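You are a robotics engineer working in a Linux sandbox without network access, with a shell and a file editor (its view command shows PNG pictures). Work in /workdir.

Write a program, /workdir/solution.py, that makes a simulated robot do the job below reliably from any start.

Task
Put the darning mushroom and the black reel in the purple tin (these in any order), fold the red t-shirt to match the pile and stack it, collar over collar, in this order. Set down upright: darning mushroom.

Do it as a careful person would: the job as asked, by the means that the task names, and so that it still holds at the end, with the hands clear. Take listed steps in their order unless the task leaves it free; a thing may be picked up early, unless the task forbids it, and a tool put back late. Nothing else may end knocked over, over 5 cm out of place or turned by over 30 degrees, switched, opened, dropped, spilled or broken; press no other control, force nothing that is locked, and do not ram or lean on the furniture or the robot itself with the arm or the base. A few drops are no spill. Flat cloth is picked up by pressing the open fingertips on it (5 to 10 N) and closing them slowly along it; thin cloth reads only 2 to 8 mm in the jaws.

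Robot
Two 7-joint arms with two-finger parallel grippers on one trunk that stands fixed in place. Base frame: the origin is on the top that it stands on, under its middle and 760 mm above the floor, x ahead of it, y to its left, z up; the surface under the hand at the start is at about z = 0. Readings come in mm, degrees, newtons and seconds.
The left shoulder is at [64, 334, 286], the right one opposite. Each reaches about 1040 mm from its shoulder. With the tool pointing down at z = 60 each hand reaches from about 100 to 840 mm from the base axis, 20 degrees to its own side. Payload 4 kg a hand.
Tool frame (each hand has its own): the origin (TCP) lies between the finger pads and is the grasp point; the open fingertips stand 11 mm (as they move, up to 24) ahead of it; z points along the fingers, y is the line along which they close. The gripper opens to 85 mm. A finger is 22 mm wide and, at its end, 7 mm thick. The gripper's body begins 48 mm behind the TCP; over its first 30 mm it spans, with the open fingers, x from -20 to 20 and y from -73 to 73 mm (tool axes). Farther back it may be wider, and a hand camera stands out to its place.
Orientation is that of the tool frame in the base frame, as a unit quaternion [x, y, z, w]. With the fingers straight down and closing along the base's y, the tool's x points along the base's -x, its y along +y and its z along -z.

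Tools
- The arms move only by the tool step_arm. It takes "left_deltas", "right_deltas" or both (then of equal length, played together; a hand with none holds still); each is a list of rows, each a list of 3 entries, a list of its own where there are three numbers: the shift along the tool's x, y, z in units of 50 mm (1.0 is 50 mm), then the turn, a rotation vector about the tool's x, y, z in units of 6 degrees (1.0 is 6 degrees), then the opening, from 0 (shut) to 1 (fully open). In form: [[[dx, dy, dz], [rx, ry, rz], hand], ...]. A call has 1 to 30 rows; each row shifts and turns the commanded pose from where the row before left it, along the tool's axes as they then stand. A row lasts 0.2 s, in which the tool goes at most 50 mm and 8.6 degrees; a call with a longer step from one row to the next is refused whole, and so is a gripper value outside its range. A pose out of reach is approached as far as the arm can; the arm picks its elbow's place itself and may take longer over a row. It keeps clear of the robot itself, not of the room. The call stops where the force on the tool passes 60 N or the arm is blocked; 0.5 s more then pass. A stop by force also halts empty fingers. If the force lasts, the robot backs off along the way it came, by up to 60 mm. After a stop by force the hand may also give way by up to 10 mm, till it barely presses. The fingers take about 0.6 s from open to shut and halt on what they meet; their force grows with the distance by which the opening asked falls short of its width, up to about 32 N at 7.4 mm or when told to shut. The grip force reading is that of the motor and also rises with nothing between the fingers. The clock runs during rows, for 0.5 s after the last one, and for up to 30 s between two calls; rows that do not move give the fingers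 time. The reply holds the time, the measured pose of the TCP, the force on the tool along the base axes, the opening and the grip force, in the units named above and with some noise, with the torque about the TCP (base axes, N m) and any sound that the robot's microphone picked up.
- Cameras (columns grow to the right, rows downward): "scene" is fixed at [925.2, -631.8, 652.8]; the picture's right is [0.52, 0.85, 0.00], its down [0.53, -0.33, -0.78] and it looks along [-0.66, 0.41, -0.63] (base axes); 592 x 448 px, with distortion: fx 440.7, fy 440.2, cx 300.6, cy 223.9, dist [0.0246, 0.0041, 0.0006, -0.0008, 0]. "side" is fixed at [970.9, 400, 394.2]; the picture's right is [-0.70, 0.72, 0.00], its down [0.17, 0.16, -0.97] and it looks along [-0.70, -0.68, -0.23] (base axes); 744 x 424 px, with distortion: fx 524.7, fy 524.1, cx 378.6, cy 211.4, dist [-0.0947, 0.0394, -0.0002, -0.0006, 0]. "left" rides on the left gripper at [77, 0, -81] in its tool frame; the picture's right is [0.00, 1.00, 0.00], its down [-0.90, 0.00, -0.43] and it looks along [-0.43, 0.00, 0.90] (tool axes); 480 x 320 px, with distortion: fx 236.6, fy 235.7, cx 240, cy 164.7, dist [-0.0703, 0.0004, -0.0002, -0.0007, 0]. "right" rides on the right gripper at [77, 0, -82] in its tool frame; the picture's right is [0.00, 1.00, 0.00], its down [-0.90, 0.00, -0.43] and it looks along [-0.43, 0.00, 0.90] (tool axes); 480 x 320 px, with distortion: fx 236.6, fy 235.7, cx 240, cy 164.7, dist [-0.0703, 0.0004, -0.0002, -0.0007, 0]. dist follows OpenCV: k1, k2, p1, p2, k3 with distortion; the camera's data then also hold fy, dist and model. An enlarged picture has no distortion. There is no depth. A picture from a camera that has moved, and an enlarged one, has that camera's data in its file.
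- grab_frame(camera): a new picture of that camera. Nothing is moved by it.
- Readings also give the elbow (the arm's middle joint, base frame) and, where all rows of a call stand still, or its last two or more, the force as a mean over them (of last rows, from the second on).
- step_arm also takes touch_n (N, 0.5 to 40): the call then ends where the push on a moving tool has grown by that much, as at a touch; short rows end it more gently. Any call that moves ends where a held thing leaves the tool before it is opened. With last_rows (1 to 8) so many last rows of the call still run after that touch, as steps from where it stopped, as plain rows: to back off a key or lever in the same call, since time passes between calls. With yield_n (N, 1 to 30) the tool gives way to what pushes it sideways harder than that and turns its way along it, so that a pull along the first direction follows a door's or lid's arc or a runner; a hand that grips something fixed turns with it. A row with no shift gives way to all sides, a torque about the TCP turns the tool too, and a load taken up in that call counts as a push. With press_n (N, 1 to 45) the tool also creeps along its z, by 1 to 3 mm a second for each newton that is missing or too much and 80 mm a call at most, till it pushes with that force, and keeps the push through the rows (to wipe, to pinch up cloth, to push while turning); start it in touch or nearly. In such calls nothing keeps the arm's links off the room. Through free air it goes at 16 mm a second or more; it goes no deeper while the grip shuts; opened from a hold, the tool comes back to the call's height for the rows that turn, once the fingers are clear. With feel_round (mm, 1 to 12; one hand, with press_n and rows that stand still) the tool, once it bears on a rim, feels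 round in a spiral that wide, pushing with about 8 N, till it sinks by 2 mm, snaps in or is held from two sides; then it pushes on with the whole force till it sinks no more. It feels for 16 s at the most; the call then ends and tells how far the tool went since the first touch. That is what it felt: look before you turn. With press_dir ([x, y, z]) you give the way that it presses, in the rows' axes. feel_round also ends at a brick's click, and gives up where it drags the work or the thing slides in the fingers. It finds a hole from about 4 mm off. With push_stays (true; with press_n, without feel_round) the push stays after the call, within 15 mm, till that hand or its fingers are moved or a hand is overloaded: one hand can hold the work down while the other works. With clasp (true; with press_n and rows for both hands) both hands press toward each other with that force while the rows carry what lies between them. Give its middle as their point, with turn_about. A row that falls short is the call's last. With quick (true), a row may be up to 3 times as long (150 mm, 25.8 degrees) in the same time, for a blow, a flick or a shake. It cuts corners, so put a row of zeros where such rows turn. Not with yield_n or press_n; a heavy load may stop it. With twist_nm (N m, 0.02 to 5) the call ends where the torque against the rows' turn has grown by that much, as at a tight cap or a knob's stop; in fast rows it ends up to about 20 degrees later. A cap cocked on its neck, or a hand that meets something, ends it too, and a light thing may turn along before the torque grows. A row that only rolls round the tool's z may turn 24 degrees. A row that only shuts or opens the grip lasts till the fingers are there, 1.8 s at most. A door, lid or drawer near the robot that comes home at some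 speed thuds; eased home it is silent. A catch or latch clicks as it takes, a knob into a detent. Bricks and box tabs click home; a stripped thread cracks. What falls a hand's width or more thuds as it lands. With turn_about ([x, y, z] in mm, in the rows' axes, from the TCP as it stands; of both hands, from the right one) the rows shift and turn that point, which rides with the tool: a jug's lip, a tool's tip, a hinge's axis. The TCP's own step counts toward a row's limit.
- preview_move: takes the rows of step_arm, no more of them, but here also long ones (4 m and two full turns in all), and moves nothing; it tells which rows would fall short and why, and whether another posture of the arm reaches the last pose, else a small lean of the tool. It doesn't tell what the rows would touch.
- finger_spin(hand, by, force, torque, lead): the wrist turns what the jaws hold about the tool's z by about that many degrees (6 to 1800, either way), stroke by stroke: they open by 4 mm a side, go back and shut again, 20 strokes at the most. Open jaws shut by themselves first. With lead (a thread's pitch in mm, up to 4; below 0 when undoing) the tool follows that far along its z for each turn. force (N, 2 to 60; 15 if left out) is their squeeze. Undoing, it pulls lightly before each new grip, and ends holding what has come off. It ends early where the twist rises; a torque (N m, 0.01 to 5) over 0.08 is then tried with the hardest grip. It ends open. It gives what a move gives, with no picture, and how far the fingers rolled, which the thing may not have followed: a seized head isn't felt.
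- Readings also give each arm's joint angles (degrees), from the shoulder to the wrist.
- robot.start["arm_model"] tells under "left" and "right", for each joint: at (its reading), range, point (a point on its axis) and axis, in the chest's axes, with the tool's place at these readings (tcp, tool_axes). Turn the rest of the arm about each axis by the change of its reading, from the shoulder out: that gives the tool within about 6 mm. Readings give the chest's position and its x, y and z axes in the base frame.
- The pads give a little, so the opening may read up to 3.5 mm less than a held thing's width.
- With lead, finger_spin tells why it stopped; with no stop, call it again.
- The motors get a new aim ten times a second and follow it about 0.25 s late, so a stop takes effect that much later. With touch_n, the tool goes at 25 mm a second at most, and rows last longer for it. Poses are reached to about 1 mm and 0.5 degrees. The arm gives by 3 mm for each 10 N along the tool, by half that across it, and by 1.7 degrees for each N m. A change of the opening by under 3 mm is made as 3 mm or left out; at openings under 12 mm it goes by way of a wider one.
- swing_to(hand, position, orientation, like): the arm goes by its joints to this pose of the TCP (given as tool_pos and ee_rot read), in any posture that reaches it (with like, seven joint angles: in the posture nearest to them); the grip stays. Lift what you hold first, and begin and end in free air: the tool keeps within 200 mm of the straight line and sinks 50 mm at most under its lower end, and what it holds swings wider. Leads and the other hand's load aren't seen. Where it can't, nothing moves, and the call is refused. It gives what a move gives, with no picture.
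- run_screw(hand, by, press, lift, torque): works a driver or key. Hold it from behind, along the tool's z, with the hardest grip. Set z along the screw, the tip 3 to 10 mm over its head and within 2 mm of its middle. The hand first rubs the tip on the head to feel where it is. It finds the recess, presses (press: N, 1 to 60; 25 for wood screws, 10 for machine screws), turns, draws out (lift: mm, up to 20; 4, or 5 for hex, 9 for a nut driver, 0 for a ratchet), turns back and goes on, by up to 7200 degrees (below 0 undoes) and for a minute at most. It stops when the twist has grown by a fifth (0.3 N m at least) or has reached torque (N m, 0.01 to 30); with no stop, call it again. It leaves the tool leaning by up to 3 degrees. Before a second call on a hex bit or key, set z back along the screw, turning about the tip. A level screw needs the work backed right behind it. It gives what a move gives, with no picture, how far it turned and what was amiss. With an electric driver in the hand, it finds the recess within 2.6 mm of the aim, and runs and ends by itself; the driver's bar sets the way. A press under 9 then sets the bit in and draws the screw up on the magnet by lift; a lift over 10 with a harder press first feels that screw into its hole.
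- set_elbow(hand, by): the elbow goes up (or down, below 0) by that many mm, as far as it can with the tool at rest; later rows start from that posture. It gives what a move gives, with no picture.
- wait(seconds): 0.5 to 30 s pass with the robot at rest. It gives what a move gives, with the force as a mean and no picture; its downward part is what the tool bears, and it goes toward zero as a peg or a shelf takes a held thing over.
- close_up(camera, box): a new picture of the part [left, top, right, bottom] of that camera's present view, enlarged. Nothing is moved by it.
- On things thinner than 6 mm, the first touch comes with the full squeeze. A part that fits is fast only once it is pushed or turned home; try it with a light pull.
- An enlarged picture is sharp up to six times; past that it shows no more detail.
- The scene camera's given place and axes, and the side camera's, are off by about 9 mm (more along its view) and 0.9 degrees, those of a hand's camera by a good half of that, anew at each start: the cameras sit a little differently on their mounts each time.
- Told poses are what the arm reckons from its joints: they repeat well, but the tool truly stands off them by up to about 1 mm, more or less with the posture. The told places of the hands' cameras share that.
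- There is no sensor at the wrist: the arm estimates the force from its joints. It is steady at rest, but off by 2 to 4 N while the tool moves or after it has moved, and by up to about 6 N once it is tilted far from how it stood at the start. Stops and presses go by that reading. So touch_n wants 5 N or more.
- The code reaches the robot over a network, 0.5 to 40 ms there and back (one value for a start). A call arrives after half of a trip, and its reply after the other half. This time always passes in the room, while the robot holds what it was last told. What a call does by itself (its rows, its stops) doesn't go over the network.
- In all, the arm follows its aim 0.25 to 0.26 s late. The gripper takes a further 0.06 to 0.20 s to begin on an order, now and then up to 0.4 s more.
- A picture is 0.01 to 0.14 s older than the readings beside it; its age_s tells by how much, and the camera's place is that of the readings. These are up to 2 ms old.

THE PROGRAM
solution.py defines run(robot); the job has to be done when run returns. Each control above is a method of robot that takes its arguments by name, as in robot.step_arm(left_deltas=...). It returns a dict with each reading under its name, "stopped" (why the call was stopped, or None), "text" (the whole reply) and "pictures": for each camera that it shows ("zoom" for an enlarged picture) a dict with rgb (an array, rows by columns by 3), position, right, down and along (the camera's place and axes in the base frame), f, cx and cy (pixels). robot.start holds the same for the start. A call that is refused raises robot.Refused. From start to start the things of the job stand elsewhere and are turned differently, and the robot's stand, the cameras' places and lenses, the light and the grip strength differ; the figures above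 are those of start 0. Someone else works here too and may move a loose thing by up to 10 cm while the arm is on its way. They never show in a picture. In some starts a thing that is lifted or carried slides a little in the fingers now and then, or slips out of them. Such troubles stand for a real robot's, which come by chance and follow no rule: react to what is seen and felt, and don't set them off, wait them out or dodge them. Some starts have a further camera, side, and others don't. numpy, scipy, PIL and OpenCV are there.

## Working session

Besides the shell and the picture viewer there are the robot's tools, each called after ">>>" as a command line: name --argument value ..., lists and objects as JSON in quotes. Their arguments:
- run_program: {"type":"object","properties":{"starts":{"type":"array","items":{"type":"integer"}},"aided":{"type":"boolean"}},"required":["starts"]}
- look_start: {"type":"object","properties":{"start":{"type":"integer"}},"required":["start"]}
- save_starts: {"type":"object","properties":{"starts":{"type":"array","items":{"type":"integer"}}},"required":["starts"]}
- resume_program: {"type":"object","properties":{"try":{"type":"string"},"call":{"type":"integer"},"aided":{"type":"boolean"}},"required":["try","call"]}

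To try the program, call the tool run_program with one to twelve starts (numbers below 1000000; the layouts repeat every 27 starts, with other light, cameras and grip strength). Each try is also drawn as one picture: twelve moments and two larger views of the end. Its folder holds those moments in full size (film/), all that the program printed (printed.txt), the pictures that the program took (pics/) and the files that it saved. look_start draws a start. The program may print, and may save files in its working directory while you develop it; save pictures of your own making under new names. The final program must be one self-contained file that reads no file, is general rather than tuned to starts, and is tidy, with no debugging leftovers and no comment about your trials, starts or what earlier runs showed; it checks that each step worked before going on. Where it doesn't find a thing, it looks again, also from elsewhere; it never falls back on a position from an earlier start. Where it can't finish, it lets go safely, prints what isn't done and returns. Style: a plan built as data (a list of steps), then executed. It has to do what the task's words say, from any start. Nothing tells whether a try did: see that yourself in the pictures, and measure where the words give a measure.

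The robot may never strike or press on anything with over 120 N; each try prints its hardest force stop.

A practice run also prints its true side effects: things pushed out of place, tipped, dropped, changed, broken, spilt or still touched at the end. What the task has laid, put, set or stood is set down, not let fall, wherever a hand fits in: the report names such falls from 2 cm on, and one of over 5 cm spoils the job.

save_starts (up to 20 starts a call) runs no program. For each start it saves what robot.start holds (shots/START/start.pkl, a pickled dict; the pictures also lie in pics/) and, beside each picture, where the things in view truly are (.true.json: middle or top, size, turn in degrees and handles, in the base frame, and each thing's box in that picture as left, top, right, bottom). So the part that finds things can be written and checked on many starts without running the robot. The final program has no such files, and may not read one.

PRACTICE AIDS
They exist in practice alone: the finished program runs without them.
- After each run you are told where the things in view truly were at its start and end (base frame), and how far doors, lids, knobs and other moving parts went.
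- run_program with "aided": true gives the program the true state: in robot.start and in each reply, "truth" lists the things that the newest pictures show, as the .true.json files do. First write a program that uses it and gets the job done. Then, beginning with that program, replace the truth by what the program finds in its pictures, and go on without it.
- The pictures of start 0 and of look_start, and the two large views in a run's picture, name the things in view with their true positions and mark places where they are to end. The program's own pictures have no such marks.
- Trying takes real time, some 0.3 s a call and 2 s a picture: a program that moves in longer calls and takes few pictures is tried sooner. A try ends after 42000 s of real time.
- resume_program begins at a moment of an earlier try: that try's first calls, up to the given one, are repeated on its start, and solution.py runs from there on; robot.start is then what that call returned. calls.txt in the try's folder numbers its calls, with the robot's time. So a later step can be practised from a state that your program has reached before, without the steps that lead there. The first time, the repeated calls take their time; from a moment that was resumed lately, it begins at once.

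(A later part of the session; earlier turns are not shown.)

```bash
cd /workdir; ls; ls src dev; wc -l src/*; cat build.sh; cat src/a_base.py src/b_arms.py
```

```text
__pycache__
build.sh
dev
mock
pics
runs
shots
solution.py
src
start0
view
dev:
S.py
classes.py
common.py
e1.py
e2.py
e3.py
e4.py
e5.py
e6.py
ed.py
elb.py
folds.py
hooks.py
kin.py
lib0.py
lib1.py
looks.py
looks_011.pkl
looks_015.pkl
looks_016.pkl
mock.py
mock0.py
mont.py
o.py
offsets.pkl
pics.py
pinches.py
relays.py
see.py
sheet.py
short.py
story.py
t.py
t_col.py
t_map.py
t_place.py
t_rec.py
t_see.py
tips.py
tl.py
top.py

src:
a_base.py
b_arms.py
c_sight.py
d_shirt.py
e_tin.py
f_desk.py
g_cloth.py
h_spread.py
i_fold.py
j_job.py
   117 src/a_base.py
   365 src/b_arms.py
   270 src/c_sight.py
   150 src/d_shirt.py
   229 src/e_tin.py
    69 src/f_desk.py
   303 src/g_cloth.py
   262 src/h_spread.py
   160 src/i_fold.py
    76 src/j_job.py
  2001 total
#!/bin/sh
# usage: build.sh [extra dev files]; with no argument builds the plain program
cd /workdir; cat src/*.py "$@" > solution.py
"""Put the darning mushroom and the black reel in the purple tin, then fold the red t-shirt onto the pile.

Lengths are in mm and angles in degrees, in the robot's base frame. A hand's pose is the vector
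(x, y, z, yaw, tilt_x, tilt_y, opening): the place of its shut fingertips, the heading of its camera
side, and the lean of its fingers from straight down.
"""
import itertools
import re
from contextlib import suppress
from dataclasses import dataclass, replace

import cv2
import numpy as np
from scipy import ndimage, optimize
from scipy.spatial.transform import Rotation

HANDS = ("left", "right")
YAW, TILT, GAP = 3, slice(4, 6), 6
OPEN = 85.0


class Trouble(Exception):
    """A step did not go as planned."""


class Shortfall(Trouble):
    """An arm did not get to where it was sent."""


class Untidy(Trouble):
    """The shirt does not lie as a step needs it or should have left it."""


# ---------------------------------------------------------------- geometry

def wrap(angle, period=360):
    return (angle + period / 2) % period - period / 2


def norm(v):
    return np.linalg.norm(v, axis=-1)


def unit(v):
    v = np.asarray(v, float)
    return v / np.maximum(norm(v), 1e-9)[..., None]


def dot(a, b):
    return np.sum(a * b, axis=-1)


def heading(v):
    return np.degrees(np.arctan2(v[..., 1], v[..., 0]))


def toward(angle):
    return np.stack([np.cos(np.radians(angle)), np.sin(np.radians(angle))], -1)


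def left_of(v):
    return np.stack([-v[..., 1], v[..., 0]], -1)


def over(value, scale):
    """A penalty that is zero up to 0 and reaches one at the scale."""
    return (np.maximum(value, 0) / scale) ** 2


@dataclass
class Frame:
    """A place and a direction on the table; origin and axis may also be arrays of many."""
    origin: np.ndarray
    axis: np.ndarray

    def at(self, along, across=0.0):
        return self.origin + along * self.axis + across * left_of(self.axis)

    def turned(self, vector):
        return vector[0] * self.axis + vector[1] * left_of(self.axis)

    def local(self, points):
        offset = points - self.origin
        return np.stack([dot(offset, self.axis), dot(offset, left_of(self.axis))], -1)


class Sheet:
    """A square raster on a level plane, with rows along x and columns along y."""

    def __init__(self, centre, half, step):
        self.corner, self.step = np.asarray(centre[:2], float) - half, step
        ticks = np.arange(0, 2 * half + step, step)
        self.points = self.corner + np.stack(np.meshgrid(ticks, ticks, indexing="ij"), -1)

    def read(self, image, points):
        index = np.rint((points - self.corner) / self.step).astype(int).clip(0, len(image) - 1)
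        return image[index[..., 0], index[..., 1]]

    def fill(self, polygon):
        image = np.zeros(self.points.shape[:2], np.uint8)
        corners = (np.asarray(polygon) - self.corner)[:, ::-1] / self.step
        return cv2.fillPoly(image, [np.rint(corners * 16).astype(np.int32)], 1, shift=4) > 0

    def distance(self, mask):
        """Distance from the mask, negative inside it."""
        def depth(m):
            return cv2.distanceTransform(m.astype(np.uint8), cv2.DIST_L2, 5).clip(0, 1e4)
        return (depth(~mask) - depth(mask) + np.where(mask, 0.5, -0.5)) * self.step

    def outline(self, mask):
        contours = cv2.findContours(mask.astype(np.uint8), cv2.RETR_EXTERNAL, cv2.CHAIN_APPROX_NONE)[0]
        return self.corner + self.step * max(contours, key=len)[:, 0, ::-1]

    def area(self, mask):
        return mask.sum() * self.step ** 2


# ---------------------------------------------------------------- the arms

UPPER_ARM, FOREARM, WRIST_TO_TCP, FINGERTIP = 421.0, 314.0, 310.0, 24.0
HAND_BALLS = np.array([
    (0, 0, 5, 16), (0, 0, -28, 26), (0, 42, -60, 28), (0, -42, -60, 28), (0, 0, -100, 42), (80, 0, -92, 25),
    (-50, 0, -112, 20), (56, 26, -152, 26), (56, -26, -152, 26), (0, 0, -155, 46), (0, 0, -210, 46),
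    (0, 0, -260, 50), (0, 0, -310, 58)], float)
FOREARM_BALLS = np.array([(0.22, 52), (0.48, 58), (0.74, 68), (1.0, 80)])
UPPER_BALLS = np.array([(0.0, 60), (0.27, 60), (0.52, 66), (0.76, 72)])
RADII = np.r_[HAND_BALLS[:, 3], FOREARM_BALLS[:, 1], UPPER_BALLS[:, 1]]
TILT_CHANGES = np.array([t for t in itertools.product(np.arange(-77.0, 78, 7), repeat=2) if np.hypot(*t) < 80])
FEASIBLE, TRANSIT_HEIGHT, CLUTTER_HEIGHT = 6.0, 180.0, 70.0


def other_hand(hand):
    return HANDS[hand == "left"]


def tool_axes(yaw, tilts):
    tilts = np.atleast_2d(tilts)
    lean = Rotation.from_rotvec(np.c_[tilts[:, 1], -tilts[:, 0], np.zeros(len(tilts))], degrees=True)
    c, s = toward(yaw)
    return lean.as_matrix() @ np.array([[c, s, 0], [s, -c, 0], [0, 0, -1]])


def axes_of(pose):
    return tool_axes(pose[YAW], pose[TILT])[0]


def tcp_of(pose):
    return pose[:3] - FINGERTIP * axes_of(pose)[:, 2]


def finger_length(gap):
    """How far the fingertips stand ahead of the TCP at this opening."""
    return FINGERTIP - 57 * (1 - np.sqrt(1 - ((gap / 2 - 5) / 57) ** 2))


def moved(pose, by=(0.0, 0.0), up=0.0, gap=None):
    return np.r_[pose[:2] + by, pose[2] + up, pose[3:6], pose[GAP] if gap is None else gap]


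@dataclass
class Aim:
    """Where a hand has to be; the planner picks a tilt near the liked one, out of `tilts` if these are given."""
    point: np.ndarray
    yaw: float
    gap: float = 0.0
    liked: tuple = (0.0, 0.0)
    tilts: np.ndarray = None
    extra: np.ndarray = 0.0

    def pose(self, tilts, index):
        return np.r_[self.point if self.point.ndim == 1 else self.point[index], self.yaw, tilts[index], self.gap]


class Planner:
    """Rates and chooses hand poses by the reach of the arms and by the room around them."""

    def __init__(self, start):
        self.shoulder = {}
        for hand in HANDS:
            joints = np.array(start["arm_model"][hand]["point"]) + start["chest position"]
            self.shoulder[hand] = np.r_[joints[0, :2], joints[1, 2]]
        self.columns = [(s[:2], 50.0, s[2] + 50) for s in self.shoulder.values()]
        self.columns += [(np.zeros(2), 60.0, 135.0), (np.zeros(2), 25.0, 1500.0)]
        self.heights = lambda points: CLUTTER_HEIGHT
        self.radii, self.levels = np.arange(10.0, 1300, 10), np.arange(0.0, 601, 50)
        radial = np.c_[np.arange(-45.0, 71, 5), np.zeros(24)]
        spots = np.stack(np.meshgrid(self.radii, [0.0], self.levels, indexing="ij"), -1)[:, 0, :, None]
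        strain = self.posture(np.r_[0, 0, self.shoulder["left"][2]], spots, tool_axes(0, radial), 0)[0]
        self.reach_table = (strain + (radial[:, 0] / 50) ** 2).min(-1)

    @staticmethod
    def posture(shoulder, point, axes, yaw):
        """Strain, elbow and wrist of an arm that holds its elbow up."""
        fingers = axes[..., 2]
        wrist = point - (FINGERTIP + WRIST_TO_TCP) * fingers
        span = wrist - shoulder
        length, radius = norm(span), norm(span[..., :2])
        out = unit(span * [1, 1, 0])
        reach = length.clip(120, UPPER_ARM + FOREARM - 1)
        rise = np.arctan2(span[..., 2], radius) + np.arccos(
            (UPPER_ARM ** 2 + reach ** 2 - FOREARM ** 2) / (2 * UPPER_ARM * reach))
        elbow = shoulder + UPPER_ARM * (np.cos(rise)[..., None] * out + np.sin(rise)[..., None] * [0, 0, 1])
        forearm = unit(wrist - elbow)
        hinge = unit(np.cross(forearm, fingers))
        bend = np.degrees(np.arccos(dot(forearm, fingers).clip(-1, 1)))
        swing = np.degrees(np.arccos(dot(hinge, np.cross([0, 0, 1], out)).clip(-1, 1)))
        roll = np.degrees(np.arctan2(dot(axes[..., 0], hinge), dot(axes[..., 0], np.cross(fingers, hinge))))
        turn = yaw - heading(span)
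        roll = np.abs(turn + wrap(roll - turn))
        strain = (over(length - 680, 22) + over(length - 716, 4) + over(305 - length, 25) + over(200 - radius, 80)
                  + over(bend - 100, 8) + over(30 - bend, 12) + over(swing - 50, 25) + over(roll - 140, 13))
        return strain, elbow, wrist

    def joints(self, hand, pose):
        """Rough joint angles of the posture in which the planner expects an arm to hold this pose."""
        shoulder, axes, sign = self.shoulder[hand], axes_of(pose), -1 if hand == "left" else 1
        _, elbow, wrist = self.posture(shoulder, pose[:3], axes, pose[YAW])
        links = unit([(0, 0, 1), elbow - shoulder, wrist - elbow, axes[:, 2]])
        lift, elbow_bend, wrist_bend = np.degrees(np.arccos(dot(links[1:], links[:-1])))
        plane, lift = heading(wrist - shoulder), lift * np.sign((elbow - shoulder)[:2] @ (wrist - shoulder)[:2])
        return [sign * plane, lift, 0, elbow_bend, 0, wrist_bend, sign * np.clip(pose[YAW] - plane, -170, 170)]

    def reach(self, hand, points, z):
        """A quick rating of many places for one hand, whose arm has to pass the pole and the other arm's foot."""
        shoulder, column = self.shoulder[hand][:2], self.reach_table[:, np.abs(self.levels - z).argmin()]
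        span = points - shoulder
        nearest = shoulder + span * (dot(-shoulder, span) / dot(span, span)).clip(0, 1)[..., None]
        return (np.interp(norm(span), self.radii, column) + over(125 - norm(nearest), 25)
                + over(260 - norm(points - self.shoulder[other_hand(hand)][:2]), 50))

    def reach_of_either(self, points):
        return np.minimum(*(self.reach(hand, points, 0) for hand in HANDS))

    def reach_of_both(self, left, right, z=0):
        """A quick rating of many pairs of places, which also keeps the arms from crossing."""
        from_left, from_right = (unit((left + right) / 2 - self.shoulder[hand][:2]) for hand in HANDS)
        crossing = np.abs(wrap(heading(left - right) - heading(from_right - from_left)))
        return self.reach("left", left, z) + self.reach("right", right, z) + over(crossing - 35, 28)

    def bearing(self, hand, point):
        return heading(np.asarray(point)[:2] - self.shoulder[hand][:2])

    def options(self, hand, aim):
        """Tilts for an aim, with the balls that make up the arm and the cost of each."""
        tilts = aim.liked + TILT_CHANGES if aim.tilts is None else np.atleast_2d(aim.tilts)
        axes, shoulder = tool_axes(aim.yaw, tilts), self.shoulder[hand]
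        cost, elbow, wrist = self.posture(shoulder, aim.point, axes, aim.yaw)
        balls = np.concatenate([
            aim.point[..., None, :] + (HAND_BALLS[:, :3] - [0, 0, FINGERTIP]) @ axes.transpose(0, 2, 1),
            wrist[:, None] + FOREARM_BALLS[:, :1] * (elbow - wrist)[:, None],
            shoulder + UPPER_BALLS[:, :1] * (elbow - shoulder)[:, None]], 1)
        for centre, radius, top in self.columns:
            part = slice(-len(UPPER_BALLS) if np.allclose(centre, shoulder[:2]) else None)
            room = np.hypot((norm(balls[:, part, :2] - centre) - radius).clip(0), (balls[:, part, 2] - top).clip(0))
            cost = cost + over(30 - (room - RADII[part]).min(1), 10)
        part = slice(2, len(HAND_BALLS) + 2)
        cost = cost + over(10 - (balls[:, part, 2] - RADII[part] - self.heights(balls[:, part, :2])).min(1), 6)
        return tilts, balls, cost + aim.extra + (norm(tilts - aim.liked) / 50) ** 2 + over(norm(tilts) - 78, 3)

    @staticmethod
    def clash(balls, others, margin=42):
        squares = dot(balls, balls)[..., None] + dot(others, others) - 2 * balls @ others.T
        room = np.sqrt(squares.clip(0)) - RADII[:, None] - RADII
        return over(margin - room.min((1, 2)), margin / 3.2)

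    def balls(self, hand, pose):
        return self.options(hand, Aim(pose[:3], pose[YAW], tilts=pose[TILT]))[1][0]

    def fit(self, aims, standing=None):
        """Poses for the aimed hands and their cost, with any other hand standing where it is."""
        options = {hand: self.options(hand, aim) for hand, aim in aims.items()}
        pick = {hand: option[2].argmin() for hand, option in options.items()}
        balls = {hand: self.balls(hand, pose) for hand, pose in (standing or {}).items() if hand not in aims}
        balls.update({hand: options[hand][1][pick[hand]] for hand in aims})
        clash = self.clash(balls["left"][None], balls["right"])[0] if len(balls) == 2 else 0.0
        for weight in (0.03, 0.2, 1.0) if clash > 0.05 else ():
            for hand, (_, shapes, cost) in options.items():
                clashes = self.clash(shapes, balls[other_hand(hand)])
                pick[hand] = (cost + weight * clashes).argmin()
                balls[hand], clash = shapes[pick[hand]], clashes[pick[hand]]
        poses = {hand: aim.pose(options[hand][0], pick[hand]) for hand, aim in aims.items()}
        return poses, clash + sum(options[hand][2][pick[hand]] for hand in aims)

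    def raised(self, hand, pose):
        """The pose lifted into free air."""
        if pose[2] >= TRANSIT_HEIGHT:
            return pose
        return self.fit({hand: Aim(np.r_[pose[:2], TRANSIT_HEIGHT], pose[YAW], pose[GAP], pose[TILT])})[0][hand]

    def ease(self, start, waypoints):
        """The way with poses put in whose tilts keep the arms in reach and apart."""
        way = []
        for end in waypoints:
            change = {hand: pose - start[hand] for hand, pose in end.items()}
            count = 2 + int(max(max(norm(d[:3]) / 110, abs(d[YAW]) / 45) for d in change.values()))
            for share in np.arange(1, count) / count:
                midway = {hand: start[hand] + share * d for hand, d in change.items()}
                way.append(self.fit({h: Aim(p[:3], p[YAW], p[GAP], p[TILT]) for h, p in midway.items()}, start)[0])
            way.append(end)
            start = {**start, **end}
        return way

    def rests(self, hand, gap):
        """Raised poses ahead of a hand's own shoulder."""
        return [self.fit({hand: Aim(np.r_[self.shoulder[hand][:2] + radius * toward(angle), 420], angle, gap)})[0][hand]
                for angle in np.arange(-45.0, 46, 15) for radius in (380, 500)]

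    def aside(self, hand, pose, others, sight=None):
        """The nearest pose that keeps a hand from the other arm's poses and from a camera's lines of sight."""
        poses = [self.raised(hand, pose)] + self.rests(hand, pose[GAP])
        balls = np.array([self.balls(hand, rest) for rest in poses])
        cost = norm(np.array(poses)[:, :3] - pose[:3]) / 500
        cost += 4 * np.max([self.clash(balls, self.balls(other_hand(hand), other), 80) for other in others], 0)
        if sight is not None:
            room = norm(balls[:, :, None] - sight) - RADII[:, None]
            cost += over(35 - room.min((1, 2)), 20)
        return poses[cost.argmin()]

    def routes(self, start, goal):
        """Lists of (hand, pose) that take the hands to the goal one at a time, those with most room first."""
        def crowding(legs):
            poses, worst = dict(start), 0.0
            for hand, pose in legs:
                other = self.balls(other_hand(hand), poses[other_hand(hand)])
                sweep = np.array([self.balls(hand, midway) for midway in np.linspace(poses[hand], pose, 6)[1:]])
                worst, poses[hand] = max(worst, self.clash(sweep, other).max()), pose
            return worst + 2 * len(legs)

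        routes = [[(hand, goal[hand]) for hand in order] for order in itertools.permutations(goal)]
        for hand in goal:
            other = other_hand(hand)
            rests = self.rests(other, start[other][GAP])
            rest = self.aside(other, rests[len(rests) // 2], [start[hand], goal[hand]])
            routes.append([(other, rest), (hand, goal[hand]), (other, goal.get(other, start[other]))])
        return sorted(routes, key=crowding)


class Arms:
    """Moves the hands through poses and tells when they do not get there."""

    def __init__(self, robot, planner):
        self.robot, self.planner, self.reply = robot, planner, robot.start
        self.pose = {}
        self.accept_measured()

    def measured(self, hand, near_yaw=None):
        axes = Rotation.from_quat(self.reply[hand + "_ee_rot"]).as_matrix()
        point = self.reply[hand + "_tool_pos"] + FINGERTIP * axes[:, 2]
        tilt = unit(axes[:2, 2]) * np.degrees(np.arccos(np.clip(-axes[2, 2], -1, 1)))
        yaw = -heading(axes[:, 0] @ tool_axes(0, tilt)[0])
        near_yaw = self.planner.bearing(hand, point) if near_yaw is None else near_yaw
        return np.r_[point, near_yaw + wrap(yaw - near_yaw), tilt, self.gap(hand)]

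    def accept_measured(self):
        for hand in HANDS:
            old = self.pose.get(hand)
            pose = self.measured(hand, None if old is None else old[YAW])
            self.pose[hand] = pose if old is None else moved(pose, gap=old[GAP])

    def gap(self, hand):
        return float(self.reply[hand + "_finger_gap"])

    def force(self, hand):
        return np.array(self.reply[hand + "_ft_force"], float)

    def now(self, hand):
        return moved(self.measured(hand, self.pose[hand][YAW]), gap=self.pose[hand][GAP])

    def commanded(self, hand):
        """The pose last sent, or the measured one if the hand is farther off than its load explains."""
        shift, turn = self.row(self.pose[hand], self.now(hand))
        astray = max(norm(shift), 1.5 * norm(turn)) > 2.5 + 0.4 * norm(self.force(hand))
        return self.now(hand) if astray else self.pose[hand]

    @staticmethod
    def row(before, after):
        axes = axes_of(before)
        return ((tcp_of(after) - tcp_of(before)) @ axes,
                Rotation.from_matrix(axes.T @ axes_of(after)).as_rotvec(degrees=True))

    def travel(self, goal, later=(), sight=None):
        """Goes through free air; a hand with no goal makes room for this and the later poses of the other."""
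        if len(goal) == 1:
            (hand, pose), = goal.items()
            idle = other_hand(hand)
            rest = self.planner.aside(idle, self.pose[idle], [pose] + [poses[hand] for poses in later], sight)
            goal = goal if np.allclose(rest, self.pose[idle]) else {**goal, idle: rest}
        low = {hand: self.planner.raised(hand, self.pose[hand]) for hand in HANDS if self.pose[hand][2] < 140}
        if low:
            with suppress(Shortfall):
                self.move(low)
        for legs in self.planner.routes(self.pose, {hand: self.planner.raised(hand, goal[hand]) for hand in goal}):
            if all(self.swing(hand, pose) or self.slide(hand, pose) for hand, pose in legs):
                break
        else:
            raise Shortfall("there is no free way for the arms")
        if not all(np.allclose(pose, self.pose[hand]) for hand, pose in goal.items()):
            self.move(goal)

    def swing(self, hand, pose):
        """Takes a hand to a pose by its joints; tells whether the arm found a way."""
        try:
            self.reply = self.robot.swing_to(
                hand=hand, position=tcp_of(pose).tolist(), like=list(map(float, self.planner.joints(hand, pose))),
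                orientation=Rotation.from_matrix(axes_of(pose)).as_quat().tolist())
        except self.robot.Refused:
            return False
        self.pose[hand] = moved(pose, gap=self.pose[hand][GAP])
        if self.reply["stopped"]:
            self.accept_measured()
            raise Trouble(self.reply["stopped"])
        return True

    def slide(self, hand, pose):
        """Takes a hand to a pose in a straight line, if nothing of the robot is in the way; tells whether it did."""
        way = self.planner.ease(self.pose, [{hand: pose}])
        return self.can_follow(way) and self.move(*way)

    def can_follow(self, waypoints):
        """Whether the arms, as they now stand, would get through these waypoints with a slight shortfall at most."""
        track = [waypoints[k] for k in np.unique(np.linspace(0, len(waypoints) - 1, 30).round().astype(int))]
        try:
            text = self.robot.preview_move(**self.deltas(track, limited=False))["text"]
        except self.robot.Refused:
            return True
        shortfalls = re.findall(r"row ([\d, ]+)\(.*?short by ([\d.]+) mm and ([\d.]+) degrees", text)
        return all(rows.count(",") < 3 and float(mm) < 12 and float(degrees) < 10 for rows, mm, degrees in shortfalls)

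    def carry(self, waypoints, step=40.0):
        self.move(*self.planner.ease(self.pose, waypoints), step=step)

    def come_down(self, poses):
        """Lowers the hands slowly to these poses, or till they bear on something."""
        if not self.move(poses, step=5, touch_n=10) and len(poses) > 1:
            for hand in [hand for hand in poses if self.force(hand)[2] < 6]:
                self.move({hand: poses[hand]}, step=5, touch_n=10)

    def shift(self, hands, by=(0.0, 0.0), up=0.0, gap=None, **options):
        return self.move({hand: moved(self.pose[hand], by, up, gap) for hand in hands}, **options)

    def rows(self, start, end, step, least):
        """Poses from start to end, so close together that each is one row."""
        count = least
        while True:
            leg = [{h: start[h] + (end[h] - start[h]) * k / count for h in start} for k in range(count + 1)]
            steps = [self.row(a[h], b[h]) for a, b in zip(leg, leg[1:]) for h in start]
            excess = max(max(norm(shift) / step, norm(turn) / 8.2) for shift, turn in steps)
            if excess <= 1:
                return leg[1:]
            count = max(count + 1, int(count * excess))

    def move(self, *waypoints, step=46.0, rows=1, **options):
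        """Runs through waypoints ({hand: pose}); returns False if a touch that was asked for ended it."""
        hands = [hand for hand in HANDS if any(hand in waypoint for waypoint in waypoints)]
        track = [{hand: self.pose[hand] for hand in hands}]
        for waypoint in waypoints:
            track += self.rows(track[-1], {**track[-1], **waypoint}, step, rows)
        for part in np.array_split(np.array(track[1:]), -(-(len(track) - 1) // 30)):
            self.reply = self.robot.step_arm(**self.deltas(part), **options)
            self.pose.update(part[-1])
            if self.reply["stopped"]:
                self.accept_measured()
                if "touch_n" in options:
                    return False
                raise Trouble(self.reply["stopped"])
            if max(norm(self.now(hand)[:3] - self.pose[hand][:3]) for hand in hands) > 25:
                self.accept_measured()
                raise Shortfall("a hand did not reach its pose")
        return True

    def deltas(self, track, limited=True):
        """The rows of a call that leads through these poses."""
        deltas = {}
        for hand in track[0]:
            poses = [self.commanded(hand)] + [poses[hand] for poses in track]
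            deltas[hand + "_deltas"] = [
                [list(shift / max(50.0, limited * norm(shift) * 1.004)),
                 list(turn / max(6.0, limited * norm(turn) / 1.425)), float(np.clip(after[GAP] / OPEN, 0, 1))]
                for (shift, turn), after in zip(map(self.row, poses, poses[1:]), poses[1:])]
        return deltas
```

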